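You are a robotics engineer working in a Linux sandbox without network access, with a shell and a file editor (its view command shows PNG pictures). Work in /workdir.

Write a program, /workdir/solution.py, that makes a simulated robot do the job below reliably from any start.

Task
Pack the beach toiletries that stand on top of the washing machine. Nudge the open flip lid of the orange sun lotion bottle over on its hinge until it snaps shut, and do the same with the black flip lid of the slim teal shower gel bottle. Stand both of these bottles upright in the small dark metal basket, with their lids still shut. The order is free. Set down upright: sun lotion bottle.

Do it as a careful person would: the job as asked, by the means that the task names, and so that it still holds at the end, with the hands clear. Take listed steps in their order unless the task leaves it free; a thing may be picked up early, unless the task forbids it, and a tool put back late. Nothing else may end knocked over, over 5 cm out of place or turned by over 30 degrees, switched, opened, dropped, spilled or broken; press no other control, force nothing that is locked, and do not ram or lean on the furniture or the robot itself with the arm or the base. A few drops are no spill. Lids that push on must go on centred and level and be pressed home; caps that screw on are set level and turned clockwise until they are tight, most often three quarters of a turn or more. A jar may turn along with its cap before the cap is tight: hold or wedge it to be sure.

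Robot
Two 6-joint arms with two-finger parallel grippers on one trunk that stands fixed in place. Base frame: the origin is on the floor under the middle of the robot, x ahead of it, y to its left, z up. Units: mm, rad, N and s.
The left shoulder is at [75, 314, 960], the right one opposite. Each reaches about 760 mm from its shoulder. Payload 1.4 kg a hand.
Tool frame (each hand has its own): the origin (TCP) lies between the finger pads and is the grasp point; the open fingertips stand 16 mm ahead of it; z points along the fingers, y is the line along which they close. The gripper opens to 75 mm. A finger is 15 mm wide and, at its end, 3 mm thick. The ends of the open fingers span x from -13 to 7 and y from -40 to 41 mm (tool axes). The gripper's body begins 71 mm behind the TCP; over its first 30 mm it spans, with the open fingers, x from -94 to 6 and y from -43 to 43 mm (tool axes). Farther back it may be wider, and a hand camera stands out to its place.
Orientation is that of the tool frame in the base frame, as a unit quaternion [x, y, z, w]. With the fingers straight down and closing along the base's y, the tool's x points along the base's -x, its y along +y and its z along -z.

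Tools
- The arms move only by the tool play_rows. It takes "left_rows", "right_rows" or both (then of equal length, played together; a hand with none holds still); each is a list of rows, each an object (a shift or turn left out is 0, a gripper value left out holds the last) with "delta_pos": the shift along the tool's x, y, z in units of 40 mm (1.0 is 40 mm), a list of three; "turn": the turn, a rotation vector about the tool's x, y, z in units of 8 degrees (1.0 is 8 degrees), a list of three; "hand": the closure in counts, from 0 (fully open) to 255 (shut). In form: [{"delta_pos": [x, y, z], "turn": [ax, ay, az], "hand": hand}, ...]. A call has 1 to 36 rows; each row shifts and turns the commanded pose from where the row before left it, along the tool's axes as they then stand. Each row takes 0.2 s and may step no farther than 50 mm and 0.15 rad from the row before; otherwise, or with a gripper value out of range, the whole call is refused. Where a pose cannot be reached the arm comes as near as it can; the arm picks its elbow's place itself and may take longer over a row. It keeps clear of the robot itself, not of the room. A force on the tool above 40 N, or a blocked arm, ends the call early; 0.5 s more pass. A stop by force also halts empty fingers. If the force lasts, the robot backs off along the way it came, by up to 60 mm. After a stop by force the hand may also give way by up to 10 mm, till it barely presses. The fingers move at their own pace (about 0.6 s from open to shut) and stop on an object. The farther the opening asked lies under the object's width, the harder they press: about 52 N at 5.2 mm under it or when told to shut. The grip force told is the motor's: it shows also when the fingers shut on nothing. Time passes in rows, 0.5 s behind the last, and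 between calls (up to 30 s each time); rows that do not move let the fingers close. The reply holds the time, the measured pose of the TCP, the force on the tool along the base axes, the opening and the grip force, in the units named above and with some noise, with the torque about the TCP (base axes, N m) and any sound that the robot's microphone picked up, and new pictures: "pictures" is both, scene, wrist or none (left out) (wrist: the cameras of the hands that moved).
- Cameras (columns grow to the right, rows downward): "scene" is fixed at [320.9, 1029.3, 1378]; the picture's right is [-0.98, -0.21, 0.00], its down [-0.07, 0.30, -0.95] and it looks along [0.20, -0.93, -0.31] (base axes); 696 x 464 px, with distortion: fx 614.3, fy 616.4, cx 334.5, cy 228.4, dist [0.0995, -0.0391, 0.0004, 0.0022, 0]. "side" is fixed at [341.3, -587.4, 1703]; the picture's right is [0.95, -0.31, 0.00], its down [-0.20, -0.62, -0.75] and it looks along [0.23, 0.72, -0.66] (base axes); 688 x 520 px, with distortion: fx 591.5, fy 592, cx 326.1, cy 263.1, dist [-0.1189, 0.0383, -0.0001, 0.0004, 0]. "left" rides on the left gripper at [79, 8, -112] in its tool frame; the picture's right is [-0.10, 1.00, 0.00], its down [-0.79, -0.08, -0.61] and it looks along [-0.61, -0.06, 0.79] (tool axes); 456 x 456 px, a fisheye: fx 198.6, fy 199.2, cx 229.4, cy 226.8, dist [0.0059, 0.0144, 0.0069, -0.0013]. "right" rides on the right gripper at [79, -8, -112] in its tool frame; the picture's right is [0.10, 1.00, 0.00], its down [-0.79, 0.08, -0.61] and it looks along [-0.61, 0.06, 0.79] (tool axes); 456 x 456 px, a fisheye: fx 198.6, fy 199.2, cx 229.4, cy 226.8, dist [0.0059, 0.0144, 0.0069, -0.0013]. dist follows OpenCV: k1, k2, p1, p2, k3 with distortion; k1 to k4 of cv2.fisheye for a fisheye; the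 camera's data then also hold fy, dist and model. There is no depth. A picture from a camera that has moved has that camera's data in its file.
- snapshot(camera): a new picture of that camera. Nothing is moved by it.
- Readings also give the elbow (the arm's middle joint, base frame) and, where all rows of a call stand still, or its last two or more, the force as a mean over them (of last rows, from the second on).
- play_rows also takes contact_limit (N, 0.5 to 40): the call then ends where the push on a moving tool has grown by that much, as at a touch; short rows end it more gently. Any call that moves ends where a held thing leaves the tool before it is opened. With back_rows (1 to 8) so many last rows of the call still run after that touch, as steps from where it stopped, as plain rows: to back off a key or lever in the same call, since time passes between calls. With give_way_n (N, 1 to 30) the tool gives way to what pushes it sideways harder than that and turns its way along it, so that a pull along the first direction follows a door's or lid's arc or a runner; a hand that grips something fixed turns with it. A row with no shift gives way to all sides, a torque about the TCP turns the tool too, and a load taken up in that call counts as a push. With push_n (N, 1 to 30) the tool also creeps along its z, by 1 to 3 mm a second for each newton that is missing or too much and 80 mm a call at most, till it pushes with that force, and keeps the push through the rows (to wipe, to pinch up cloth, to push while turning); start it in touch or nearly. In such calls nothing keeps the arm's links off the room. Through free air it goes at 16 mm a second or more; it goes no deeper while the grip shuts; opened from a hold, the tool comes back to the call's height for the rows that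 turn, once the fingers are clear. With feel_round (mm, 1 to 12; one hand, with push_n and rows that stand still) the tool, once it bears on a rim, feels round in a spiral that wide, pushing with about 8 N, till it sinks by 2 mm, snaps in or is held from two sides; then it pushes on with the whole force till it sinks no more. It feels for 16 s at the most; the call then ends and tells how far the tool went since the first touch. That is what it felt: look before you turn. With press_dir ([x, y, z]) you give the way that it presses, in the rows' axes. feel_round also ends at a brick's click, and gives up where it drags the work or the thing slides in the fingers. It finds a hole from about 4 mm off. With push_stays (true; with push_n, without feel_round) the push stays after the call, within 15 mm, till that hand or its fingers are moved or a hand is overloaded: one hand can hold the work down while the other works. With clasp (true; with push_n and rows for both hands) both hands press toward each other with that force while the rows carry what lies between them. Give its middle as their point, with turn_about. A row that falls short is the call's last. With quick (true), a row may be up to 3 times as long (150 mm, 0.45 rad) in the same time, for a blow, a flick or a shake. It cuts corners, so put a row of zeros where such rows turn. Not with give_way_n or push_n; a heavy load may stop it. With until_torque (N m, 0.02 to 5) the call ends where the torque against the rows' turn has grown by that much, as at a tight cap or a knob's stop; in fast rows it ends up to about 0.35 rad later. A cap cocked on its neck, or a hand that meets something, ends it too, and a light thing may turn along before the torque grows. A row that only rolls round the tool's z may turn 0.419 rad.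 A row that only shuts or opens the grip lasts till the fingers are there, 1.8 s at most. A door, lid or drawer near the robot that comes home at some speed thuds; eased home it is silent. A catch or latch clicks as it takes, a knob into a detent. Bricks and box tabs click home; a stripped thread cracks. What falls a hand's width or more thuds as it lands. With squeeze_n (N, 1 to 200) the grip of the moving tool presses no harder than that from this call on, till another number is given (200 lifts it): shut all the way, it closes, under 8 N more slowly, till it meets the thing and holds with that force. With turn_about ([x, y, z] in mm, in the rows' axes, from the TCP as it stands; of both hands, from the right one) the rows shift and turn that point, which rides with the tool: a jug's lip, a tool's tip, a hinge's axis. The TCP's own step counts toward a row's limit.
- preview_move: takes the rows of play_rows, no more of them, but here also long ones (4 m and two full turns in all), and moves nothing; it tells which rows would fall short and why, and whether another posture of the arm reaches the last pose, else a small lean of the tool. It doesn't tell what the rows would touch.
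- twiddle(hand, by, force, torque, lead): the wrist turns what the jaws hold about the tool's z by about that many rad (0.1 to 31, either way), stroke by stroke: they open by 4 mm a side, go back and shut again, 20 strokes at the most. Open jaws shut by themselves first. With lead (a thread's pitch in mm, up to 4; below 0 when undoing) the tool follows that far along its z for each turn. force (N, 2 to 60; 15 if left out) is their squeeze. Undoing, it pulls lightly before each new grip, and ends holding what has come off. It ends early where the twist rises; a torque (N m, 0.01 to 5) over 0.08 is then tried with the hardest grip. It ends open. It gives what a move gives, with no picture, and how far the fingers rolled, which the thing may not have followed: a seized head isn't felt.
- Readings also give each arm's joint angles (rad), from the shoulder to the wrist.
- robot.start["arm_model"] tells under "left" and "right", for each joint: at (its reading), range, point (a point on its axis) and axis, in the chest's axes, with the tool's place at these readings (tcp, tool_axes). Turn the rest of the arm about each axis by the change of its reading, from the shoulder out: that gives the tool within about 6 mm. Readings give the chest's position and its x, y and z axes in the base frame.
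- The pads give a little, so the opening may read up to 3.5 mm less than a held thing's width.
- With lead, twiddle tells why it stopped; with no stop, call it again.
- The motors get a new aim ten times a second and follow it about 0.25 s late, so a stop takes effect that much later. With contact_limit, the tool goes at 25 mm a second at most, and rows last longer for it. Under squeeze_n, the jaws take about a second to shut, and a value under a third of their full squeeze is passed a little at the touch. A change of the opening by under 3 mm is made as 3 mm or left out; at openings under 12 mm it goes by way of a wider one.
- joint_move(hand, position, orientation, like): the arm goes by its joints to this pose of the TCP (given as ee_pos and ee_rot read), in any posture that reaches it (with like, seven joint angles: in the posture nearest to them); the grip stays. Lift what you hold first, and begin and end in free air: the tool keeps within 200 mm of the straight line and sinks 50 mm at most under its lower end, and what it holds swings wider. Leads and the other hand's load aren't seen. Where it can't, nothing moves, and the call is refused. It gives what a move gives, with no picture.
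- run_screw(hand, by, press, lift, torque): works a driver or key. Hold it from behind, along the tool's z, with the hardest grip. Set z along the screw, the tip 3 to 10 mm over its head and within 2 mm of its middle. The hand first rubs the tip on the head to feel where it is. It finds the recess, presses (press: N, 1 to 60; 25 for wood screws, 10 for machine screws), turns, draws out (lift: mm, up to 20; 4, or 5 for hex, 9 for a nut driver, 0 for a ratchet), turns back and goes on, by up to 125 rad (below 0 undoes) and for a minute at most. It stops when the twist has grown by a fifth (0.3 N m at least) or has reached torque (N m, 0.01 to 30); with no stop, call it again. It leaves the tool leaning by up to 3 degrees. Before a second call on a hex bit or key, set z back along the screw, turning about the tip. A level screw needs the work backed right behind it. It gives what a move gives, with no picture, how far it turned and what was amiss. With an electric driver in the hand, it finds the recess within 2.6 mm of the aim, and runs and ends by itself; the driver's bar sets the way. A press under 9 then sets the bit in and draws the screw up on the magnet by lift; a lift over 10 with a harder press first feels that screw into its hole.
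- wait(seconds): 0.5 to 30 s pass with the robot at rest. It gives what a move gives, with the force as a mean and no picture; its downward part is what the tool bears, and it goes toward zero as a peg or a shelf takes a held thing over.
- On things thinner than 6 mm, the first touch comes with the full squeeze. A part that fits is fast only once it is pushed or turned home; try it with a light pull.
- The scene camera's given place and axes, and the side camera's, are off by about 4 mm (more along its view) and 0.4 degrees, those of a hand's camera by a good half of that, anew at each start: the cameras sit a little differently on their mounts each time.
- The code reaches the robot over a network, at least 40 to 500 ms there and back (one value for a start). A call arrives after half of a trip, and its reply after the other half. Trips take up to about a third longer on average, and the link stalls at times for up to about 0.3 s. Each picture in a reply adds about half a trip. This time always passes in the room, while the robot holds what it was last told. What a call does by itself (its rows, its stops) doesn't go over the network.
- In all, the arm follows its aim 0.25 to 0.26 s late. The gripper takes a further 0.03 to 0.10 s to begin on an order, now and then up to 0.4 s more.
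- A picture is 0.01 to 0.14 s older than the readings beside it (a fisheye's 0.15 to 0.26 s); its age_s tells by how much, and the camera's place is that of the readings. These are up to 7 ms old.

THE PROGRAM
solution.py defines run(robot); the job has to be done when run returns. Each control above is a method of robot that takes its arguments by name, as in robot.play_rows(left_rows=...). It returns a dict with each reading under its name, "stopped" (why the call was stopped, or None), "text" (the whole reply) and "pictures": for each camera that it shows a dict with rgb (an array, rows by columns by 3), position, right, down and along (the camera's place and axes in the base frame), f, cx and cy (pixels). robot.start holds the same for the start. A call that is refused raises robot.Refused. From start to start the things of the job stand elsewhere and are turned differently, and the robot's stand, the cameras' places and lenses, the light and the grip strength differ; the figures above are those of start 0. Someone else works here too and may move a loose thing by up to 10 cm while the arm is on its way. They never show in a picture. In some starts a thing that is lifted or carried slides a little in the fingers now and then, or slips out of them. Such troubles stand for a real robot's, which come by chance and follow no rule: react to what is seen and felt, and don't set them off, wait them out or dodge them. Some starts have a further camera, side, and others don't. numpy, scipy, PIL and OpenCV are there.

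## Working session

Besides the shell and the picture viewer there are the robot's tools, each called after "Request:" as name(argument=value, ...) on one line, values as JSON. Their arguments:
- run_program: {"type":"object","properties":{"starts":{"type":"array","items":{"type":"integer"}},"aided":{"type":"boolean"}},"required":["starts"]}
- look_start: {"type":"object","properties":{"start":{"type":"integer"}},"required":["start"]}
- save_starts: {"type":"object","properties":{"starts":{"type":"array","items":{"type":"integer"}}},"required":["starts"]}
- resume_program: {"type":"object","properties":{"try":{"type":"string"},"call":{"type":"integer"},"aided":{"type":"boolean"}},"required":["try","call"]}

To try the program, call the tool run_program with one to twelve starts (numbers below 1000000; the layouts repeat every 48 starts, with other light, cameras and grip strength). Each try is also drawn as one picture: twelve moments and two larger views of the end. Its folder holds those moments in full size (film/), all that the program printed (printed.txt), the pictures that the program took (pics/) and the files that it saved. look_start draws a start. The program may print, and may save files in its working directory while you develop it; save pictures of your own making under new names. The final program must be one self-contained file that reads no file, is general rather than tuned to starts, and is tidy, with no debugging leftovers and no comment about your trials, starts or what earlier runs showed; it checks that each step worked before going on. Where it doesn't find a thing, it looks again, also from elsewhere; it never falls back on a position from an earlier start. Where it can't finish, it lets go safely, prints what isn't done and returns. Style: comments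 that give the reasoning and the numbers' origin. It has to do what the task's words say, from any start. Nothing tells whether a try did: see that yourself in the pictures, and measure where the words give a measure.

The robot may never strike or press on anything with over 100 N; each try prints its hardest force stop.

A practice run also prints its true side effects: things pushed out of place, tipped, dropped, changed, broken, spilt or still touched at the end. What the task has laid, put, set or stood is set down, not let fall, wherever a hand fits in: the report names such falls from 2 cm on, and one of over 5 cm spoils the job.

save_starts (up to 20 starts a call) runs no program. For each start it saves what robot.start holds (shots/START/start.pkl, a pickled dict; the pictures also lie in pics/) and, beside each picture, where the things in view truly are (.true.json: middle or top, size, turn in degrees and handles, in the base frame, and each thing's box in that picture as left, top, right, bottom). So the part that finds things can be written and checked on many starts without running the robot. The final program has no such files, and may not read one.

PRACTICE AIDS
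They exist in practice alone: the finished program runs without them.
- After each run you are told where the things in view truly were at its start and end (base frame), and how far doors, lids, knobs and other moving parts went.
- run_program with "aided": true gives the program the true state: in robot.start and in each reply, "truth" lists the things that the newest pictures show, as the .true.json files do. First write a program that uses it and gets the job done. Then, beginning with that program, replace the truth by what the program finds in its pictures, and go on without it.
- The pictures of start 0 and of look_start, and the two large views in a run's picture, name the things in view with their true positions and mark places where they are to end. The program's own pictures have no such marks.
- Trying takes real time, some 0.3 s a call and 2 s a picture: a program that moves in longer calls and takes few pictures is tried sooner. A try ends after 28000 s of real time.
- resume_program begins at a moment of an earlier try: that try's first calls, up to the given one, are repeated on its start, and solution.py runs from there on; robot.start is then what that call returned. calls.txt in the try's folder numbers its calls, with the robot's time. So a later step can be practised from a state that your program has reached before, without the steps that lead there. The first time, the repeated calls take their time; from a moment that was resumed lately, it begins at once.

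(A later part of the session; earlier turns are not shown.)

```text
truly, parts that move: orange sun lotion bottle flip lid turns from 0 (shut) to 150 (open) degrees: 80 at the start, -0 to 80 on the way, -0 at the end; teal shower gel bottle flip lid turns from 0 (shut) to 150 (open) degrees: 80 at the start, -0 to 80 on the way, -0 at the end; washing machine start button slides from 0 (shut) to 2 (open) mm: -0 at the start, -0 to -0 on the way, -0 at the end; tumble dryer water tank slides from 0 (shut) to 200 (open) mm: 0 at the start, 0 to 0 on the way, 0 at the end; washing machine soap drawer slides from 0 (shut) to 200 (open) mm: 0 at the start, 0 to 0 on the way, 0 at the end; washing machine power button slides from 0 (shut) to 2 (open) mm: -0 at the start, -0 to -0 on the way, -0 at the end; washing machine program dial turns from 0 (shut) to 315 (open) degrees: 0 at the start, 0 to 0 on the way, 0 at the end; tumble dryer program dial turns from 0 (shut) to 315 (open) degrees: 0 at the start, 0 to 0 on the way, 0 at the end
Done: both bottles stand shut in the basket.

start 116: the program ran to its end; ended at 413 s after 315 calls; force stops 0; side effects: none; picture: runs/031_start116/film.png
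truly, at the start (base frame, mm): orange sun lotion bottle flip lid middle [733.0, 230.0, 1016.0], turned to 80.0 degrees (shut 0.0, open 150.0); teal shower gel bottle flip lid middle [580.0, -266.0, 1036.0], turned to 80.0 degrees (shut 0.0, open 150.0); sun lotion bottle middle [736.0, 244.0, 926.0], turned 167.0 degrees; top basket top [592.0, -14.0, 854.0], turned -29.0 degrees; shower gel bottle middle [577.0, -252.0, 936.0], turned -169.0 degrees; washing machine start button middle [494.0, -275.0, 760.0], slid to -0.0 (shut 0.0, open 2.0); washing machine power button middle [494.0, -170.0, 760.0], slid to -0.0 (shut 0.0, open 2.0); tumble dryer water tank middle [548.0, -462.0, 768.0], slid to 0.0 (shut 0.0, open 200.0); washing machine soap drawer middle [577.0, 166.0, 770.0], slid to 0.0 (shut 0.0, open 200.0); washing machine program dial middle [486.0, -15.0, 776.0], turned to 0.0 degrees (shut 0.0, open 315.0); wire basket middle [592.0, -14.0, 902.0], turned -29.0 degrees; tumble dryer program dial middle [466.0, -645.0, 776.0], turned to 0.0 degrees (shut 0.0, open 315.0); laundry liquid bottle middle [780.0, 150.0, 950.0], turned -90.0 degrees; laundry liquid bottle cap middle [780.0, 150.0, 1043.0], turned -90.0 degrees
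truly, at the end (base frame, mm): orange sun lotion bottle flip lid middle [606.0, 22.0, 1010.0], turned to -0.0 degrees (shut 0.0, open 150.0); teal shower gel bottle flip lid middle [594.0, -80.0, 1030.0], turned to -0.0 degrees (shut 0.0, open 150.0); sun lotion bottle middle [606.0, 22.0, 930.0], turned 149.0 degrees; top basket top [592.0, -14.0, 854.0], turned -29.0 degrees; shower gel bottle middle [594.0, -81.0, 940.0], turned 158.0 degrees; washing machine start button middle [494.0, -275.0, 760.0], slid to -0.0 (shut 0.0, open 2.0); washing machine power button middle [494.0, -170.0, 760.0], slid to -0.0 (shut 0.0, open 2.0); wire basket middle [592.0, -14.0, 902.0], turned -29.0 degrees; laundry liquid bottle cap middle [780.0, 150.0, 1043.0], turned -90.0 degrees; washing machine soap drawer middle [577.0, 166.0, 770.0], slid to 0.0 (shut 0.0, open 200.0); washing machine program dial middle [486.0, -15.0, 776.0], turned to 0.0 degrees (shut 0.0, open 315.0); tumble dryer water tank middle [548.0, -462.0, 768.0], slid to 0.0 (shut 0.0, open 200.0)
truly, parts that move: orange sun lotion bottle flip lid turns from 0 (shut) to 150 (open) degrees: 80 at the start, -0 to 80 on the way, -0 at the end; teal shower gel bottle flip lid turns from 0 (shut) to 150 (open) degrees: 80 at the start, -0 to 80 on the way, -0 at the end; washing machine start button slides from 0 (shut) to 2 (open) mm: -0 at the start, -0 to -0 on the way, -0 at the end; washing machine power button slides from 0 (shut) to 2 (open) mm: -0 at the start, -0 to -0 on the way, -0 at the end; tumble dryer water tank slides from 0 (shut) to 200 (open) mm: 0 at the start, 0 to 0 on the way, 0 at the end; washing machine soap drawer slides from 0 (shut) to 200 (open) mm: 0 at the start, 0 to 0 on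 the way, 0 at the end; washing machine program dial turns from 0 (shut) to 315 (open) degrees: 0 at the start, 0 to 0 on the way, 0 at the end; tumble dryer program dial turns from 0 (shut) to 315 (open) degrees: 0 at the start, 0 to 0 on the way, 0 at the end
Done: both bottles stand shut in the basket.

start 117: the program ran to its end; ended at 448 s after 347 calls; force stops 0; side effects: none; picture: runs/031_start117/film.png
truly, at the start (base frame, mm): orange sun lotion bottle flip lid middle [655.0, 189.0, 1016.0], turned to 80.0 degrees (shut 0.0, open 150.0); teal shower gel bottle flip lid middle [611.0, -219.0, 1036.0], turned to 80.0 degrees (shut 0.0, open 150.0); sun lotion bottle middle [670.0, 190.0, 926.0], turned 95.0 degrees; top basket top [633.0, -31.0, 854.0], turned 102.0 degrees; shower gel bottle middle [625.0, -217.0, 936.0], turned 96.0 degrees; washing machine start button middle [544.0, -225.0, 760.0], slid to -0.0 (shut 0.0, open 2.0); tumble dryer water tank middle [598.0, -412.0, 768.0], slid to 0.0 (shut 0.0, open 200.0); washing machine power button middle [544.0, -120.0, 760.0], slid to -0.0 (shut 0.0, open 2.0); washing machine soap drawer middle [627.0, 216.0, 770.0], slid to 0.0 (shut 0.0, open 200.0); washing machine program dial middle [536.0, 35.0, 776.0], turned to 0.0 degrees (shut 0.0, open 315.0); tumble dryer program dial middle [516.0, -595.0, 776.0], turned to 0.0 degrees (shut 0.0, open 315.0); wire basket middle [633.0, -31.0, 902.0], turned 102.0 degrees; laundry liquid bottle middle [830.0, 200.0, 950.0], turned -90.0 degrees
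truly, at the end (base frame, mm): orange sun lotion bottle flip lid middle [604.0, -1.0, 1010.0], turned to -0.0 degrees (shut 0.0, open 150.0); teal shower gel bottle flip lid middle [605.0, -78.0, 1030.0], turned to -0.0 degrees (shut 0.0, open 150.0); sun lotion bottle middle [604.0, -1.0, 930.0], turned 171.0 degrees; top basket top [633.0, -31.0, 854.0], turned 102.0 degrees; shower gel bottle middle [605.0, -78.0, 940.0], turned -160.0 degrees; washing machine start button middle [544.0, -225.0, 760.0], slid to -0.0 (shut 0.0, open 2.0); washing machine soap drawer middle [627.0, 216.0, 770.0], slid to 0.0 (shut 0.0, open 200.0); washing machine power button middle [544.0, -120.0, 760.0], slid to -0.0 (shut 0.0, open 2.0); wire basket middle [633.0, -31.0, 902.0], turned 102.0 degrees; washing machine program dial middle [536.0, 35.0, 776.0], turned to 0.0 degrees (shut 0.0, open 315.0); laundry liquid bottle cap middle [830.0, 200.0, 1043.0], turned -90.0 degrees
truly, parts that move: orange sun lotion bottle flip lid turns from 0 (shut) to 150 (open) degrees: 80 at the start, -0 to 80 on the way, -0 at the end; teal shower gel bottle flip lid turns from 0 (shut) to 150 (open) degrees: 80 at the start, -0 to 80 on the way, -0 at the end; washing machine start button slides from 0 (shut) to 2 (open) mm: -0 at the start, -0 to -0 on the way, -0 at the end; tumble dryer water tank slides from 0 (shut) to 200 (open) mm: 0 at the start, 0 to 0 on the way, 0 at the end; washing machine power button slides from 0 (shut) to 2 (open) mm: -0 at the start, -0 to -0 on the way, -0 at the end; washing machine soap drawer slides from 0 (shut) to 200 (open) mm: 0 at the start, 0 to 0 on the way, 0 at the end; washing machine program dial turns from 0 (shut) to 315 (open) degrees: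 0 at the start, 0 to 0 on the way, 0 at the end; tumble dryer program dial turns from 0 (shut) to 315 (open) degrees: 0 at the start, 0 to 0 on the way, 0 at the end
Done: both bottles stand shut in the basket.
```

View /workdir/runs/031_start114/film.png

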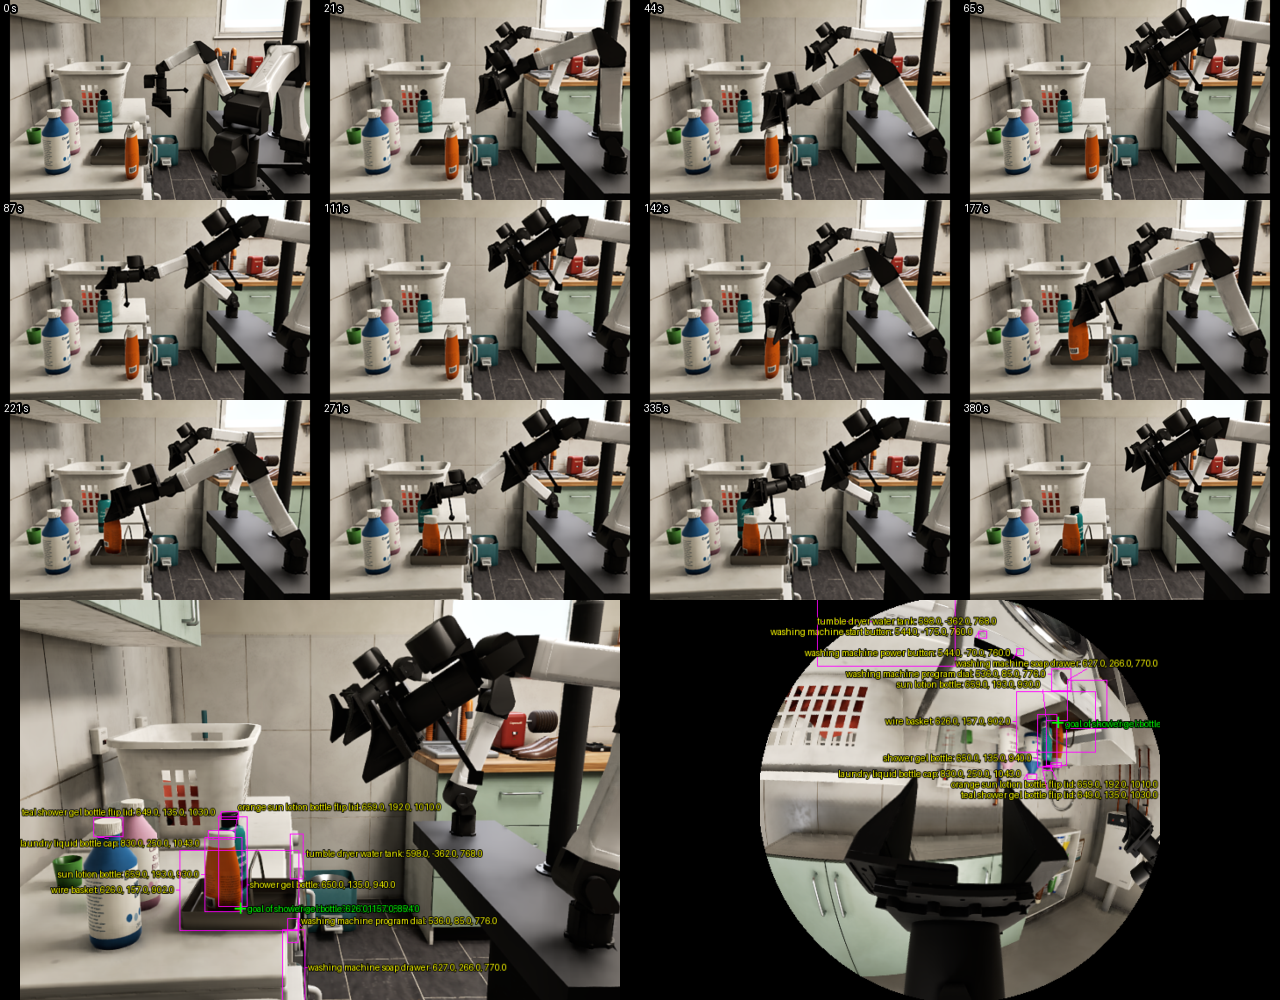

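Request:
run_program(starts=[118,119,120,121,122,123,124,125,126,127,136,137])

```text
start 118: the program ran to its end; ended at 534 s after 412 calls; force stops 0; side effects: none; picture: runs/032_start118/film.png
truly, at the start (base frame, mm): orange sun lotion bottle flip lid middle [671.0, 240.0, 1016.0], turned to 80.0 degrees (shut 0.0, open 150.0); teal shower gel bottle flip lid middle [678.0, -194.0, 1036.0], turned to 80.0 degrees (shut 0.0, open 150.0); sun lotion bottle middle [680.0, 251.0, 926.0], turned 139.0 degrees; top basket top [604.0, 94.0, 854.0], turned 88.0 degrees; shower gel bottle middle [682.0, -208.0, 936.0], turned 15.0 degrees; washing machine start button middle [494.0, -225.0, 760.0], slid to -0.0 (shut 0.0, open 2.0); tumble dryer water tank middle [548.0, -412.0, 768.0], slid to 0.0 (shut 0.0, open 200.0); washing machine soap drawer middle [577.0, 216.0, 770.0], slid to 0.0 (shut 0.0, open 200.0); washing machine power button middle [494.0, -120.0, 760.0], slid to -0.0 (shut 0.0, open 2.0); wire basket middle [604.0, 94.0, 902.0], turned 88.0 degrees; washing machine program dial middle [486.0, 35.0, 776.0], turned to 0.0 degrees (shut 0.0, open 315.0); tumble dryer program dial middle [466.0, -595.0, 776.0], turned to 0.0 degrees (shut 0.0, open 315.0); laundry liquid bottle middle [780.0, 200.0, 950.0], turned -90.0 degrees; laundry liquid bottle cap middle [780.0, 200.0, 1043.0], turned -90.0 degrees; t-shirt middle [767.0, -554.0, 880.0], its own corners [[713.0, -399.0, 858.0], [829.0, -392.0, 855.0], [685.0, -499.0, 856.0], [851.0, -496.0, 861.0]], 26% lying open
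truly, at the end (base frame, mm): orange sun lotion bottle flip lid middle [570.0, 131.0, 1010.0], turned to -0.0 degrees (shut 0.0, open 150.0); teal shower gel bottle flip lid middle [571.0, 58.0, 1030.0], turned to -0.0 degrees (shut 0.0, open 150.0); sun lotion bottle middle [570.0, 131.0, 930.0], turned 161.0 degrees; top basket top [604.0, 94.0, 854.0], turned 88.0 degrees; shower gel bottle middle [571.0, 58.0, 940.0], turned 18.0 degrees; wire basket middle [604.0, 94.0, 902.0], turned 88.0 degrees; washing machine start button middle [494.0, -225.0, 760.0], slid to -0.0 (shut 0.0, open 2.0); laundry liquid bottle cap middle [780.0, 200.0, 1043.0], turned -90.0 degrees; washing machine soap drawer middle [577.0, 216.0, 770.0], slid to 0.0 (shut 0.0, open 200.0); washing machine power button middle [494.0, -120.0, 760.0], slid to -0.0 (shut 0.0, open 2.0); tumble dryer water tank middle [548.0, -412.0, 768.0], slid to 0.0 (shut 0.0, open 200.0); washing machine program dial middle [486.0, 35.0, 776.0], turned to 0.0 degrees (shut 0.0, open 315.0); laundry liquid bottle middle [780.0, 200.0, 950.0], turned -90.0 degrees; fabric conditioner bottle cap middle [780.0, 60.0, 1043.0], turned -90.0 degrees
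truly, parts that move: orange sun lotion bottle flip lid turns from 0 (shut) to 150 (open) degrees: 80 at the start, -0 to 80 on the way, -0 at the end; teal shower gel bottle flip lid turns from 0 (shut) to 150 (open) degrees: 80 at the start, -0 to 80 on the way, -0 at the end; washing machine start button slides from 0 (shut) to 2 (open) mm: -0 at the start, -0 to -0 on the way, -0 at the end; tumble dryer water tank slides from 0 (shut) to 200 (open) mm: 0 at the start, 0 to 0 on the way, 0 at the end; washing machine soap drawer slides from 0 (shut) to 200 (open) mm: 0 at the start, 0 to 0 on the way, 0 at the end; washing machine power button slides from 0 (shut) to 2 (open) mm: -0 at the start, -0 to -0 on the way, -0 at the end; washing machine program dial turns from 0 (shut) to 315 (open) degrees: 0 at the start, 0 to 0 on the way, 0 at the end; tumble dryer program dial turns from 0 (shut) to 315 (open) degrees: 0 at the start, 0 to 0 on the way, 0 at the end
Setback: the shower gel bottle is not where it was.
Setback: the shower gel bottle is not where it was.
Setback: the shower gel bottle is not where it was.
Setback: the shower gel bottle is not where it was.
Setback: the shower gel bottle is not where it was.
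Done: both bottles stand shut in the basket.

start 119: the program ran to its end; ended at 454 s after 408 calls; force stops 0; side effects: none; picture: runs/032_start119/film.png
truly, at the start (base frame, mm): orange sun lotion bottle flip lid middle [709.0, 217.0, 1016.0], turned to 80.0 degrees (shut 0.0, open 150.0); teal shower gel bottle flip lid middle [654.0, -222.0, 1036.0], turned to 80.0 degrees (shut 0.0, open 150.0); sun lotion bottle middle [695.0, 214.0, 926.0], turned -79.0 degrees; top basket top [593.0, 11.0, 854.0], turned 151.0 degrees; shower gel bottle middle [640.0, -221.0, 936.0], turned -96.0 degrees; washing machine start button middle [494.0, -225.0, 760.0], slid to -0.0 (shut 0.0, open 2.0); tumble dryer water tank middle [548.0, -412.0, 768.0], slid to 0.0 (shut 0.0, open 200.0); washing machine soap drawer middle [577.0, 216.0, 770.0], slid to 0.0 (shut 0.0, open 200.0); washing machine power button middle [494.0, -120.0, 760.0], slid to -0.0 (shut 0.0, open 2.0); washing machine program dial middle [486.0, 35.0, 776.0], turned to 0.0 degrees (shut 0.0, open 315.0); tumble dryer program dial middle [466.0, -595.0, 776.0], turned to 0.0 degrees (shut 0.0, open 315.0); wire basket middle [593.0, 11.0, 902.0], turned 151.0 degrees; laundry liquid bottle middle [780.0, 200.0, 950.0], turned -90.0 degrees; laundry liquid bottle cap middle [780.0, 200.0, 1043.0], turned -90.0 degrees; t-shirt middle [767.0, -554.0, 880.0], its own corners [[713.0, -399.0, 858.0], [829.0, -392.0, 855.0], [685.0, -499.0, 856.0], [851.0, -496.0, 861.0]], 26% lying open
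truly, at the end (base frame, mm): orange sun lotion bottle flip lid middle [605.0, 71.0, 1010.0], turned to -0.0 degrees (shut 0.0, open 150.0); teal shower gel bottle flip lid middle [579.0, -19.0, 1030.0], turned to -0.0 degrees (shut 0.0, open 150.0); sun lotion bottle middle [605.0, 71.0, 930.0], turned -35.0 degrees; top basket top [593.0, 11.0, 854.0], turned 151.0 degrees; shower gel bottle middle [578.0, -19.0, 940.0], turned 30.0 degrees; washing machine start button middle [494.0, -225.0, 760.0], slid to -0.0 (shut 0.0, open 2.0); laundry liquid bottle cap middle [780.0, 200.0, 1043.0], turned -90.0 degrees; washing machine soap drawer middle [577.0, 216.0, 770.0], slid to 0.0 (shut 0.0, open 200.0); washing machine power button middle [494.0, -120.0, 760.0], slid to -0.0 (shut 0.0, open 2.0); wire basket middle [593.0, 11.0, 902.0], turned 151.0 degrees; tumble dryer water tank middle [548.0, -412.0, 768.0], slid to 0.0 (shut 0.0, open 200.0); washing machine program dial middle [486.0, 35.0, 776.0], turned to 0.0 degrees (shut 0.0, open 315.0); laundry liquid bottle middle [780.0, 200.0, 950.0], turned -90.0 degrees; fabric conditioner bottle cap middle [780.0, 60.0, 1043.0], turned -90.0 degrees
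truly, parts that move: orange sun lotion bottle flip lid turns from 0 (shut) to 150 (open) degrees: 80 at the start, -0 to 80 on the way, -0 at the end; teal shower gel bottle flip lid turns from 0 (shut) to 150 (open) degrees: 80 at the start, -0 to 80 on the way, -0 at the end; washing machine start button slides from 0 (shut) to 2 (open) mm: -0 at the start, -0 to -0 on the way, -0 at the end; tumble dryer water tank slides from 0 (shut) to 200 (open) mm: 0 at the start, 0 to 0 on the way, 0 at the end; washing machine soap drawer slides from 0 (shut) to 200 (open) mm: 0 at the start, 0 to 0 on the way, 0 at the end; washing machine power button slides from 0 (shut) to 2 (open) mm: -0 at the start, -0 to -0 on the way, -0 at the end; washing machine program dial turns from 0 (shut) to 315 (open) degrees: 0 at the start, 0 to 0 on the way, 0 at the end; tumble dryer program dial turns from 0 (shut) to 315 (open) degrees: 0 at the start, 0 to 0 on the way, 0 at the end
Setback: the right arm cannot reach that far.
Done: both bottles stand shut in the basket.

start 120: the program ran to its end; ended at 355 s after 353 calls; force stops 0; side effects: none; picture: runs/032_start120/film.png
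truly, at the start (base frame, mm): orange sun lotion bottle flip lid middle [689.0, 283.0, 1016.0], turned to 80.0 degrees (shut 0.0, open 150.0); teal shower gel bottle flip lid middle [636.0, -246.0, 1036.0], turned to 80.0 degrees (shut 0.0, open 150.0); sun lotion bottle middle [697.0, 295.0, 926.0], turned 148.0 degrees; top basket top [651.0, 70.0, 854.0], turned 83.0 degrees; shower gel bottle middle [647.0, -236.0, 936.0], turned 132.0 degrees; washing machine start button middle [544.0, -225.0, 760.0], slid to -0.0 (shut 0.0, open 2.0); tumble dryer water tank middle [598.0, -412.0, 768.0], slid to 0.0 (shut 0.0, open 200.0); washing machine power button middle [544.0, -120.0, 760.0], slid to -0.0 (shut 0.0, open 2.0); washing machine soap drawer middle [627.0, 216.0, 770.0], slid to 0.0 (shut 0.0, open 200.0); washing machine program dial middle [536.0, 35.0, 776.0], turned to 0.0 degrees (shut 0.0, open 315.0); tumble dryer program dial middle [516.0, -595.0, 776.0], turned to 0.0 degrees (shut 0.0, open 315.0); wire basket middle [651.0, 70.0, 902.0], turned 83.0 degrees; laundry liquid bottle middle [830.0, 200.0, 950.0], turned -90.0 degrees
truly, at the end (base frame, mm): orange sun lotion bottle flip lid middle [628.0, 112.0, 1010.0], turned to -0.0 degrees (shut 0.0, open 150.0); teal shower gel bottle flip lid middle [619.0, 40.0, 1030.0], turned to -0.0 degrees (shut 0.0, open 150.0); sun lotion bottle middle [628.0, 112.0, 930.0], turned 162.0 degrees; top basket top [651.0, 70.0, 854.0], turned 83.0 degrees; shower gel bottle middle [619.0, 40.0, 940.0], turned -168.0 degrees; wire basket middle [651.0, 70.0, 902.0], turned 83.0 degrees; washing machine start button middle [544.0, -225.0, 760.0], slid to -0.0 (shut 0.0, open 2.0); washing machine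 soap drawer middle [627.0, 216.0, 770.0], slid to 0.0 (shut 0.0, open 200.0); washing machine power button middle [544.0, -120.0, 760.0], slid to -0.0 (shut 0.0, open 2.0); washing machine program dial middle [536.0, 35.0, 776.0], turned to 0.0 degrees (shut 0.0, open 315.0); laundry liquid bottle cap middle [830.0, 200.0, 1043.0], turned -90.0 degrees; tumble dryer water tank middle [598.0, -412.0, 768.0], slid to 0.0 (shut 0.0, open 200.0)
truly, parts that move: orange sun lotion bottle flip lid turns from 0 (shut) to 150 (open) degrees: 80 at the start, -0 to 80 on the way, -0 at the end; teal shower gel bottle flip lid turns from 0 (shut) to 150 (open) degrees: 80 at the start, -0 to 80 on the way, -0 at the end; washing machine start button slides from 0 (shut) to 2 (open) mm: -0 at the start, -0 to -0 on the way, -0 at the end; tumble dryer water tank slides from 0 (shut) to 200 (open) mm: 0 at the start, 0 to 0 on the way, 0 at the end; washing machine power button slides from 0 (shut) to 2 (open) mm: -0 at the start, -0 to -0 on the way, -0 at the end; washing machine soap drawer slides from 0 (shut) to 200 (open) mm: 0 at the start, 0 to 0 on the way, 0 at the end; washing machine program dial turns from 0 (shut) to 315 (open) degrees: 0 at the start, 0 to 0 on the way, 0 at the end; tumble dryer program dial turns from 0 (shut) to 315 (open) degrees: 0 at the start, 0 to 0 on the way, 0 at the end
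Done: both bottles stand shut in the basket.

start 121: the program ran to its end; ended at 464 s after 331 calls; force stops 0; side effects: none; picture: runs/032_start121/film.png
truly, at the start (base frame, mm): orange sun lotion bottle flip lid middle [744.0, 263.0, 1016.0], turned to 80.0 degrees (shut 0.0, open 150.0); teal shower gel bottle flip lid middle [681.0, -251.0, 1036.0], turned to 80.0 degrees (shut 0.0, open 150.0); sun lotion bottle middle [740.0, 249.0, 926.0], turned -17.0 degrees; top basket top [585.0, -34.0, 854.0], turned 29.0 degrees; shower gel bottle middle [671.0, -261.0, 936.0], turned -44.0 degrees; washing machine start button middle [494.0, -275.0, 760.0], slid to -0.0 (shut 0.0, open 2.0); washing machine power button middle [494.0, -170.0, 760.0], slid to -0.0 (shut 0.0, open 2.0); tumble dryer water tank middle [548.0, -462.0, 768.0], slid to 0.0 (shut 0.0, open 200.0); washing machine soap drawer middle [577.0, 166.0, 770.0], slid to 0.0 (shut 0.0, open 200.0); washing machine program dial middle [486.0, -15.0, 776.0], turned to 0.0 degrees (shut 0.0, open 315.0); wire basket middle [585.0, -34.0, 902.0], turned 29.0 degrees; tumble dryer program dial middle [466.0, -645.0, 776.0], turned to 0.0 degrees (shut 0.0, open 315.0); laundry liquid bottle middle [780.0, 150.0, 950.0], turned -90.0 degrees; laundry liquid bottle cap middle [780.0, 150.0, 1043.0], turned -90.0 degrees
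truly, at the end (base frame, mm): orange sun lotion bottle flip lid middle [566.0, -11.0, 1010.0], turned to -0.0 degrees (shut 0.0, open 150.0); teal shower gel bottle flip lid middle [640.0, -81.0, 1030.0], turned to -0.0 degrees (shut 0.0, open 150.0); sun lotion bottle middle [566.0, -11.0, 930.0], turned -27.0 degrees; top basket top [585.0, -34.0, 854.0], turned 29.0 degrees; shower gel bottle middle [640.0, -81.0, 940.0], turned 20.0 degrees; washing machine start button middle [494.0, -275.0, 760.0], slid to -0.0 (shut 0.0, open 2.0); washing machine power button middle [494.0, -170.0, 760.0], slid to -0.0 (shut 0.0, open 2.0); wire basket middle [585.0, -34.0, 902.0], turned 29.0 degrees; laundry liquid bottle cap middle [780.0, 150.0, 1043.0], turned -90.0 degrees; washing machine soap drawer middle [577.0, 166.0, 770.0], slid to 0.0 (shut 0.0, open 200.0); washing machine program dial middle [486.0, -15.0, 776.0], turned to 0.0 degrees (shut 0.0, open 315.0); tumble dryer water tank middle [548.0, -462.0, 768.0], slid to 0.0 (shut 0.0, open 200.0); laundry liquid bottle middle [780.0, 150.0, 950.0], turned -90.0 degrees
truly, parts that move: orange sun lotion bottle flip lid turns from 0 (shut) to 150 (open) degrees: 80 at the start, -0 to 80 on the way, -0 at the end; teal shower gel bottle flip lid turns from 0 (shut) to 150 (open) degrees: 80 at the start, -0 to 80 on the way, -0 at the end; washing machine start button slides from 0 (shut) to 2 (open) mm: -0 at the start, -0 to -0 on the way, -0 at the end; washing machine power button slides from 0 (shut) to 2 (open) mm: -0 at the start, -0 to -0 on the way, -0 at the end; tumble dryer water tank slides from 0 (shut) to 200 (open) mm: 0 at the start, 0 to 0 on the way, 0 at the end; washing machine soap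 drawer slides from 0 (shut) to 200 (open) mm: 0 at the start, 0 to 0 on the way, 0 at the end; washing machine program dial turns from 0 (shut) to 315 (open) degrees: 0 at the start, 0 to 0 on the way, 0 at the end; tumble dryer program dial turns from 0 (shut) to 315 (open) degrees: 0 at the start, 0 to 0 on the way, 0 at the end
Done: both bottles stand shut in the basket.

start 122: the program ran to its end; ended at 309 s after 309 calls; force stops 0; side effects: none; picture: runs/032_start122/film.png
truly, at the start (base frame, mm): orange sun lotion bottle flip lid middle [597.0, 140.0, 1016.0], turned to 80.0 degrees (shut 0.0, open 150.0); teal shower gel bottle flip lid middle [651.0, -271.0, 1036.0], turned to 80.0 degrees (shut 0.0, open 150.0); sun lotion bottle middle [589.0, 128.0, 926.0], turned -33.0 degrees; top basket top [599.0, -29.0, 854.0], turned 89.0 degrees; shower gel bottle middle [660.0, -260.0, 936.0], turned 142.0 degrees; washing machine start button middle [494.0, -275.0, 760.0], slid to -0.0 (shut 0.0, open 2.0); washing machine power button middle [494.0, -170.0, 760.0], slid to -0.0 (shut 0.0, open 2.0); tumble dryer water tank middle [548.0, -462.0, 768.0], slid to 0.0 (shut 0.0, open 200.0); washing machine soap drawer middle [577.0, 166.0, 770.0], slid to 0.0 (shut 0.0, open 200.0); washing machine program dial middle [486.0, -15.0, 776.0], turned to 0.0 degrees (shut 0.0, open 315.0); wire basket middle [599.0, -29.0, 902.0], turned 89.0 degrees; tumble dryer program dial middle [466.0, -645.0, 776.0], turned to 0.0 degrees (shut 0.0, open 315.0); laundry liquid bottle middle [780.0, 150.0, 950.0], turned -90.0 degrees; laundry liquid bottle cap middle [780.0, 150.0, 1043.0], turned -90.0 degrees
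truly, at the end (base frame, mm): orange sun lotion bottle flip lid middle [559.0, -2.0, 1010.0], turned to -0.0 degrees (shut 0.0, open 150.0); teal shower gel bottle flip lid middle [579.0, -63.0, 1030.0], turned to -0.0 degrees (shut 0.0, open 150.0); sun lotion bottle middle [559.0, -1.0, 930.0], turned -42.0 degrees; top basket top [599.0, -29.0, 854.0], turned 89.0 degrees; shower gel bottle middle [579.0, -63.0, 940.0], turned -169.0 degrees; washing machine start button middle [494.0, -275.0, 760.0], slid to -0.0 (shut 0.0, open 2.0); washing machine power button middle [494.0, -170.0, 760.0], slid to -0.0 (shut 0.0, open 2.0); wire basket middle [599.0, -29.0, 902.0], turned 89.0 degrees; laundry liquid bottle cap middle [780.0, 150.0, 1043.0], turned -90.0 degrees; washing machine soap drawer middle [577.0, 166.0, 770.0], slid to 0.0 (shut 0.0, open 200.0); washing machine program dial middle [486.0, -15.0, 776.0], turned to 0.0 degrees (shut 0.0, open 315.0); tumble dryer water tank middle [548.0, -462.0, 768.0], slid to 0.0 (shut 0.0, open 200.0)
truly, parts that move: orange sun lotion bottle flip lid turns from 0 (shut) to 150 (open) degrees: 80 at the start, -0 to 80 on the way, -0 at the end; teal shower gel bottle flip lid turns from 0 (shut) to 150 (open) degrees: 80 at the start, -0 to 80 on the way, -0 at the end; washing machine start button slides from 0 (shut) to 2 (open) mm: -0 at the start, -0 to -0 on the way, -0 at the end; washing machine power button slides from 0 (shut) to 2 (open) mm: -0 at the start, -0 to -0 on the way, -0 at the end; tumble dryer water tank slides from 0 (shut) to 200 (open) mm: 0 at the start, 0 to 0 on the way, 0 at the end; washing machine soap drawer slides from 0 (shut) to 200 (open) mm: 0 at the start, 0 to 0 on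 the way, 0 at the end; washing machine program dial turns from 0 (shut) to 315 (open) degrees: 0 at the start, 0 to 0 on the way, 0 at the end; tumble dryer program dial turns from 0 (shut) to 315 (open) degrees: 0 at the start, 0 to 0 on the way, 0 at the end
Done: both bottles stand shut in the basket.

start 123: the program ran to its end; ended at 429 s after 330 calls; force stops 0; side effects: none; picture: runs/032_start123/film.png
truly, at the start (base frame, mm): orange sun lotion bottle flip lid middle [551.0, 210.0, 1016.0], turned to 80.0 degrees (shut 0.0, open 150.0); teal shower gel bottle flip lid middle [537.0, -170.0, 1036.0], turned to 80.0 degrees (shut 0.0, open 150.0); sun lotion bottle middle [564.0, 203.0, 926.0], turned 62.0 degrees; top basket top [618.0, -11.0, 854.0], turned 12.0 degrees; shower gel bottle middle [530.0, -183.0, 936.0], turned -29.0 degrees; washing machine start button middle [494.0, -225.0, 760.0], slid to -0.0 (shut 0.0, open 2.0); tumble dryer water tank middle [548.0, -412.0, 768.0], slid to 0.0 (shut 0.0, open 200.0); washing machine soap drawer middle [577.0, 216.0, 770.0], slid to 0.0 (shut 0.0, open 200.0); washing machine power button middle [494.0, -120.0, 760.0], slid to -0.0 (shut 0.0, open 2.0); washing machine program dial middle [486.0, 35.0, 776.0], turned to 0.0 degrees (shut 0.0, open 315.0); tumble dryer program dial middle [466.0, -595.0, 776.0], turned to 0.0 degrees (shut 0.0, open 315.0); wire basket middle [618.0, -11.0, 902.0], turned 12.0 degrees; laundry liquid bottle middle [780.0, 200.0, 950.0], turned -90.0 degrees; laundry liquid bottle cap middle [780.0, 200.0, 1043.0], turned -90.0 degrees; t-shirt middle [767.0, -554.0, 880.0], its own corners [[713.0, -399.0, 858.0], [829.0, -392.0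, 855.0], [685.0, -499.0, 856.0], [851.0, -496.0, 861.0]], 26% lying open
truly, at the end (base frame, mm): orange sun lotion bottle flip lid middle [632.0, 25.0, 1010.0], turned to -0.0 degrees (shut 0.0, open 150.0); teal shower gel bottle flip lid middle [624.0, -72.0, 1030.0], turned to -0.0 degrees (shut 0.0, open 150.0); sun lotion bottle middle [632.0, 25.0, 930.0], turned -28.0 degrees; top basket top [618.0, -11.0, 854.0], turned 12.0 degrees; shower gel bottle middle [624.0, -72.0, 940.0], turned 26.0 degrees; washing machine start button middle [494.0, -225.0, 760.0], slid to -0.0 (shut 0.0, open 2.0); laundry liquid bottle cap middle [780.0, 200.0, 1043.0], turned -90.0 degrees; washing machine soap drawer middle [577.0, 216.0, 770.0], slid to 0.0 (shut 0.0, open 200.0); washing machine power button middle [494.0, -120.0, 760.0], slid to -0.0 (shut 0.0, open 2.0); tumble dryer water tank middle [548.0, -412.0, 768.0], slid to 0.0 (shut 0.0, open 200.0); wire basket middle [618.0, -11.0, 902.0], turned 12.0 degrees; washing machine program dial middle [486.0, 35.0, 776.0], turned to 0.0 degrees (shut 0.0, open 315.0); laundry liquid bottle middle [780.0, 200.0, 950.0], turned -90.0 degrees; fabric conditioner bottle cap middle [780.0, 60.0, 1043.0], turned -90.0 degrees
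truly, parts that move: orange sun lotion bottle flip lid turns from 0 (shut) to 150 (open) degrees: 80 at the start, -0 to 80 on the way, -0 at the end; teal shower gel bottle flip lid turns from 0 (shut) to 150 (open) degrees: 80 at the start, -0 to 80 on the way, -0 at the end; washing machine start button slides from 0 (shut) to 2 (open) mm: -0 at the start, -0 to -0 on the way, -0 at the end; tumble dryer water tank slides from 0 (shut) to 200 (open) mm: 0 at the start, 0 to 0 on the way, 0 at the end; washing machine soap drawer slides from 0 (shut) to 200 (open) mm: 0 at the start, 0 to 0 on the way, 0 at the end; washing machine power button slides from 0 (shut) to 2 (open) mm: -0 at the start, -0 to -0 on the way, -0 at the end; washing machine program dial turns from 0 (shut) to 315 (open) degrees: 0 at the start, 0 to 0 on the way, 0 at the end; tumble dryer program dial turns from 0 (shut) to 315 (open) degrees: 0 at the start, 0 to 0 on the way, 0 at the end
Done: both bottles stand shut in the basket.

start 124: the program ran to its end; ended at 364 s after 358 calls; force stops 0; side effects: none; picture: runs/032_start124/film.png
truly, at the start (base frame, mm): orange sun lotion bottle flip lid middle [584.0, 269.0, 1016.0], turned to 80.0 degrees (shut 0.0, open 150.0); teal shower gel bottle flip lid middle [683.0, -174.0, 1036.0], turned to 80.0 degrees (shut 0.0, open 150.0); sun lotion bottle middle [570.0, 273.0, 926.0], turned -107.0 degrees; top basket top [618.0, -50.0, 854.0], turned -93.0 degrees; shower gel bottle middle [687.0, -188.0, 936.0], turned 17.0 degrees; washing machine start button middle [494.0, -225.0, 760.0], slid to -0.0 (shut 0.0, open 2.0); tumble dryer water tank middle [548.0, -412.0, 768.0], slid to 0.0 (shut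 0.0, open 200.0); washing machine soap drawer middle [577.0, 216.0, 770.0], slid to 0.0 (shut 0.0, open 200.0); washing machine power button middle [494.0, -120.0, 760.0], slid to -0.0 (shut 0.0, open 2.0); washing machine program dial middle [486.0, 35.0, 776.0], turned to 0.0 degrees (shut 0.0, open 315.0); tumble dryer program dial middle [466.0, -595.0, 776.0], turned to 0.0 degrees (shut 0.0, open 315.0); wire basket middle [618.0, -50.0, 902.0], turned -93.0 degrees; laundry liquid bottle middle [780.0, 200.0, 950.0], turned -90.0 degrees; laundry liquid bottle cap middle [780.0, 200.0, 1043.0], turned -90.0 degrees; t-shirt middle [767.0, -554.0, 880.0], its own corners [[713.0, -399.0, 858.0], [829.0, -392.0, 855.0], [685.0, -499.0, 856.0], [851.0, -496.0, 861.0]], 26% lying open
truly, at the end (base frame, mm): orange sun lotion bottle flip lid middle [652.0, -15.0, 1010.0], turned to -0.0 degrees (shut 0.0, open 150.0); teal shower gel bottle flip lid middle [658.0, -85.0, 1030.0], turned to -0.0 degrees (shut 0.0, open 150.0); sun lotion bottle middle [652.0, -15.0, 930.0], turned 156.0 degrees; top basket top [618.0, -50.0, 854.0], turned -93.0 degrees; shower gel bottle middle [658.0, -85.0, 940.0], turned 18.0 degrees; washing machine start button middle [494.0, -225.0, 760.0], slid to -0.0 (shut 0.0, open 2.0); washing machine power button middle [494.0, -120.0, 760.0], slid to -0.0 (shut 0.0, open 2.0); wire basket middle [618.0, -50.0, 902.0], turned -93.0 degrees; laundry liquid bottle cap middle [780.0, 200.0, 1043.0], turned -90.0 degrees; tumble dryer water tank middle [548.0, -412.0, 768.0], slid to 0.0 (shut 0.0, open 200.0); washing machine soap drawer middle [577.0, 216.0, 770.0], slid to 0.0 (shut 0.0, open 200.0); washing machine program dial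 middle [486.0, 35.0, 776.0], turned to 0.0 degrees (shut 0.0, open 315.0); laundry liquid bottle middle [780.0, 200.0, 950.0], turned -90.0 degrees; fabric conditioner bottle cap middle [780.0, 60.0, 1043.0], turned -90.0 degrees
truly, parts that move: orange sun lotion bottle flip lid turns from 0 (shut) to 150 (open) degrees: 80 at the start, -0 to 80 on the way, -0 at the end; teal shower gel bottle flip lid turns from 0 (shut) to 150 (open) degrees: 80 at the start, -0 to 80 on the way, -0 at the end; washing machine start button slides from 0 (shut) to 2 (open) mm: -0 at the start, -0 to -0 on the way, -0 at the end; tumble dryer water tank slides from 0 (shut) to 200 (open) mm: 0 at the start, 0 to 0 on the way, 0 at the end; washing machine soap drawer slides from 0 (shut) to 200 (open) mm: 0 at the start, 0 to 0 on the way, 0 at the end; washing machine power button slides from 0 (shut) to 2 (open) mm: -0 at the start, -0 to -0 on the way, -0 at the end; washing machine program dial turns from 0 (shut) to 315 (open) degrees: 0 at the start, 0 to 0 on the way, 0 at the end; tumble dryer program dial turns from 0 (shut) to 315 (open) degrees: 0 at the start, 0 to 0 on the way, 0 at the end
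Done: both bottles stand shut in the basket.

start 125: the program ran to its end; ended at 330 s after 320 calls; force stops 0; side effects: none; picture: runs/032_start125/film.png
truly, at the start (base frame, mm): orange sun lotion bottle flip lid middle [539.0, 243.0, 1016.0], turned to 80.0 degrees (shut 0.0, open 150.0); teal shower gel bottle flip lid middle [679.0, -181.0, 1036.0], turned to 80.0 degrees (shut 0.0, open 150.0); sun lotion bottle middle [526.0, 236.0, 926.0], turned -61.0 degrees; top basket top [597.0, 19.0, 854.0], turned 126.0 degrees; shower gel bottle middle [665.0, -184.0, 936.0], turned -80.0 degrees; washing machine start button middle [494.0, -225.0, 760.0], slid to -0.0 (shut 0.0, open 2.0); tumble dryer water tank middle [548.0, -412.0, 768.0], slid to 0.0 (shut 0.0, open 200.0); washing machine soap drawer middle [577.0, 216.0, 770.0], slid to 0.0 (shut 0.0, open 200.0); washing machine power button middle [494.0, -120.0, 760.0], slid to -0.0 (shut 0.0, open 2.0); washing machine program dial middle [486.0, 35.0, 776.0], turned to 0.0 degrees (shut 0.0, open 315.0); tumble dryer program dial middle [466.0, -595.0, 776.0], turned to 0.0 degrees (shut 0.0, open 315.0); wire basket middle [597.0, 19.0, 902.0], turned 126.0 degrees; laundry liquid bottle middle [780.0, 200.0, 950.0], turned -90.0 degrees; laundry liquid bottle cap middle [780.0, 200.0, 1043.0], turned -90.0 degrees; t-shirt middle [767.0, -554.0, 880.0], its own corners [[713.0, -399.0, 858.0], [829.0, -392.0, 855.0], [685.0, -499.0, 856.0], [851.0, -496.0, 861.0]], 26% lying open
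truly, at the end (base frame, mm): orange sun lotion bottle flip lid middle [636.0, 72.0, 1010.0], turned to -0.0 degrees (shut 0.0, open 150.0); teal shower gel bottle flip lid middle [567.0, 11.0, 1030.0], turned to -0.0 degrees (shut 0.0, open 150.0); sun lotion bottle middle [636.0, 72.0, 930.0], turned -31.0 degrees; top basket top [597.0, 19.0, 854.0], turned 126.0 degrees; shower gel bottle middle [567.0, 11.0, 940.0], turned 27.0 degrees; washing machine start button middle [494.0, -225.0, 760.0], slid to -0.0 (shut 0.0, open 2.0); laundry liquid bottle cap middle [780.0, 200.0, 1043.0], turned -90.0 degrees; washing machine soap drawer middle [577.0, 216.0, 770.0], slid to 0.0 (shut 0.0, open 200.0); washing machine power button middle [494.0, -120.0, 760.0], slid to -0.0 (shut 0.0, open 2.0); wire basket middle [597.0, 19.0, 902.0], turned 126.0 degrees; tumble dryer water tank middle [548.0, -412.0, 768.0], slid to 0.0 (shut 0.0, open 200.0); washing machine program dial middle [486.0, 35.0, 776.0], turned to 0.0 degrees (shut 0.0, open 315.0); laundry liquid bottle middle [780.0, 200.0, 950.0], turned -90.0 degrees; fabric conditioner bottle cap middle [780.0, 60.0, 1043.0], turned -90.0 degrees
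truly, parts that move: orange sun lotion bottle flip lid turns from 0 (shut) to 150 (open) degrees: 80 at the start, -0 to 80 on the way, -0 at the end; teal shower gel bottle flip lid turns from 0 (shut) to 150 (open) degrees: 80 at the start, -0 to 80.4 on the way, -0 at the end; washing machine start button slides from 0 (shut) to 2 (open) mm: -0 at the start, -0 to -0 on the way, -0 at the end; tumble dryer water tank slides from 0 (shut) to 200 (open) mm: 0 at the start, 0 to 0 on the way, 0 at the end; washing machine soap drawer slides from 0 (shut) to 200 (open) mm: 0 at the start, 0 to 0 on the way, 0 at the end; washing machine power button slides from 0 (shut) to 2 (open) mm: -0 at the start, -0 to -0 on the way, -0 at the end; washing machine program dial turns from 0 (shut) to 315 (open) degrees: 0 at the start, 0 to 0 on the way, 0 at the end; tumble dryer program dial turns from 0 (shut) to 315 (open) degrees: 0 at the start, 0 to 0 on the way, 0 at the end
Done: both bottles stand shut in the basket.

start 126: the program ran to its end; ended at 375 s after 360 calls; force stops 0; side effects: none; picture: runs/032_start126/film.png
truly, at the start (base frame, mm): orange sun lotion bottle flip lid middle [574.0, 243.0, 1016.0], turned to 80.0 degrees (shut 0.0, open 150.0); teal shower gel bottle flip lid middle [683.0, -223.0, 1036.0], turned to 80.0 degrees (shut 0.0, open 150.0); sun lotion bottle middle [560.0, 241.0, 926.0], turned -84.0 degrees; top basket top [599.0, -61.0, 854.0], turned -15.0 degrees; shower gel bottle middle [680.0, -237.0, 936.0], turned -13.0 degrees; washing machine start button middle [494.0, -275.0, 760.0], slid to -0.0 (shut 0.0, open 2.0); washing machine power button middle [494.0, -170.0, 760.0], slid to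 -0.0 (shut 0.0, open 2.0); tumble dryer water tank middle [548.0, -462.0, 768.0], slid to 0.0 (shut 0.0, open 200.0); washing machine soap drawer middle [577.0, 166.0, 770.0], slid to 0.0 (shut 0.0, open 200.0); wire basket middle [599.0, -61.0, 902.0], turned -15.0 degrees; washing machine program dial middle [486.0, -15.0, 776.0], turned to 0.0 degrees (shut 0.0, open 315.0); tumble dryer program dial middle [466.0, -645.0, 776.0], turned to 0.0 degrees (shut 0.0, open 315.0); laundry liquid bottle middle [780.0, 150.0, 950.0], turned -90.0 degrees; laundry liquid bottle cap middle [780.0, 150.0, 1043.0], turned -90.0 degrees
truly, at the end (base frame, mm): orange sun lotion bottle flip lid middle [613.0, -21.0, 1010.0], turned to -0.0 degrees (shut 0.0, open 150.0); teal shower gel bottle flip lid middle [617.0, -132.0, 1030.0], turned to -0.0 degrees (shut 0.0, open 150.0); sun lotion bottle middle [613.0, -21.0, 930.0], turned -52.0 degrees; top basket top [599.0, -61.0, 854.0], turned -15.0 degrees; shower gel bottle middle [617.0, -132.0, 940.0], turned -10.0 degrees; washing machine start button middle [494.0, -275.0, 760.0], slid to -0.0 (shut 0.0, open 2.0); wire basket middle [599.0, -61.0, 902.0], turned -15.0 degrees; washing machine power button middle [494.0, -170.0, 760.0], slid to -0.0 (shut 0.0, open 2.0); laundry liquid bottle cap middle [780.0, 150.0, 1043.0], turned -90.0 degrees; washing machine soap drawer middle [577.0, 166.0, 770.0], slid to 0.0 (shut 0.0, open 200.0); laundry liquid bottle middle [780.0, 150.0, 950.0], turned -90.0 degrees; washing machine program dial middle [486.0, -15.0, 776.0], turned to 0.0 degrees (shut 0.0, open 315.0); tumble dryer water tank middle [548.0, -462.0, 768.0], slid to 0.0 (shut 0.0, open 200.0)
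truly, parts that move: orange sun lotion bottle flip lid turns from 0 (shut) to 150 (open) degrees: 80 at the start, -0 to 80 on the way, -0 at the end; teal shower gel bottle flip lid turns from 0 (shut) to 150 (open) degrees: 80 at the start, -0 to 80 on the way, -0 at the end; washing machine start button slides from 0 (shut) to 2 (open) mm: -0 at the start, -0 to -0 on the way, -0 at the end; washing machine power button slides from 0 (shut) to 2 (open) mm: -0 at the start, -0 to -0 on the way, -0 at the end; tumble dryer water tank slides from 0 (shut) to 200 (open) mm: 0 at the start, 0 to 0 on the way, 0 at the end; washing machine soap drawer slides from 0 (shut) to 200 (open) mm: 0 at the start, 0 to 0 on the way, 0 at the end; washing machine program dial turns from 0 (shut) to 315 (open) degrees: 0 at the start, 0 to 0 on the way, 0 at the end; tumble dryer program dial turns from 0 (shut) to 315 (open) degrees: 0 at the start, 0 to 0 on the way, 0 at the end
Setback: the shower gel bottle has slid in the fingers.
Done: both bottles stand shut in the basket.

start 127: the program ran to its end; ended at 378 s after 312 calls; force stops 0; side effects: none; picture: runs/032_start127/film.png
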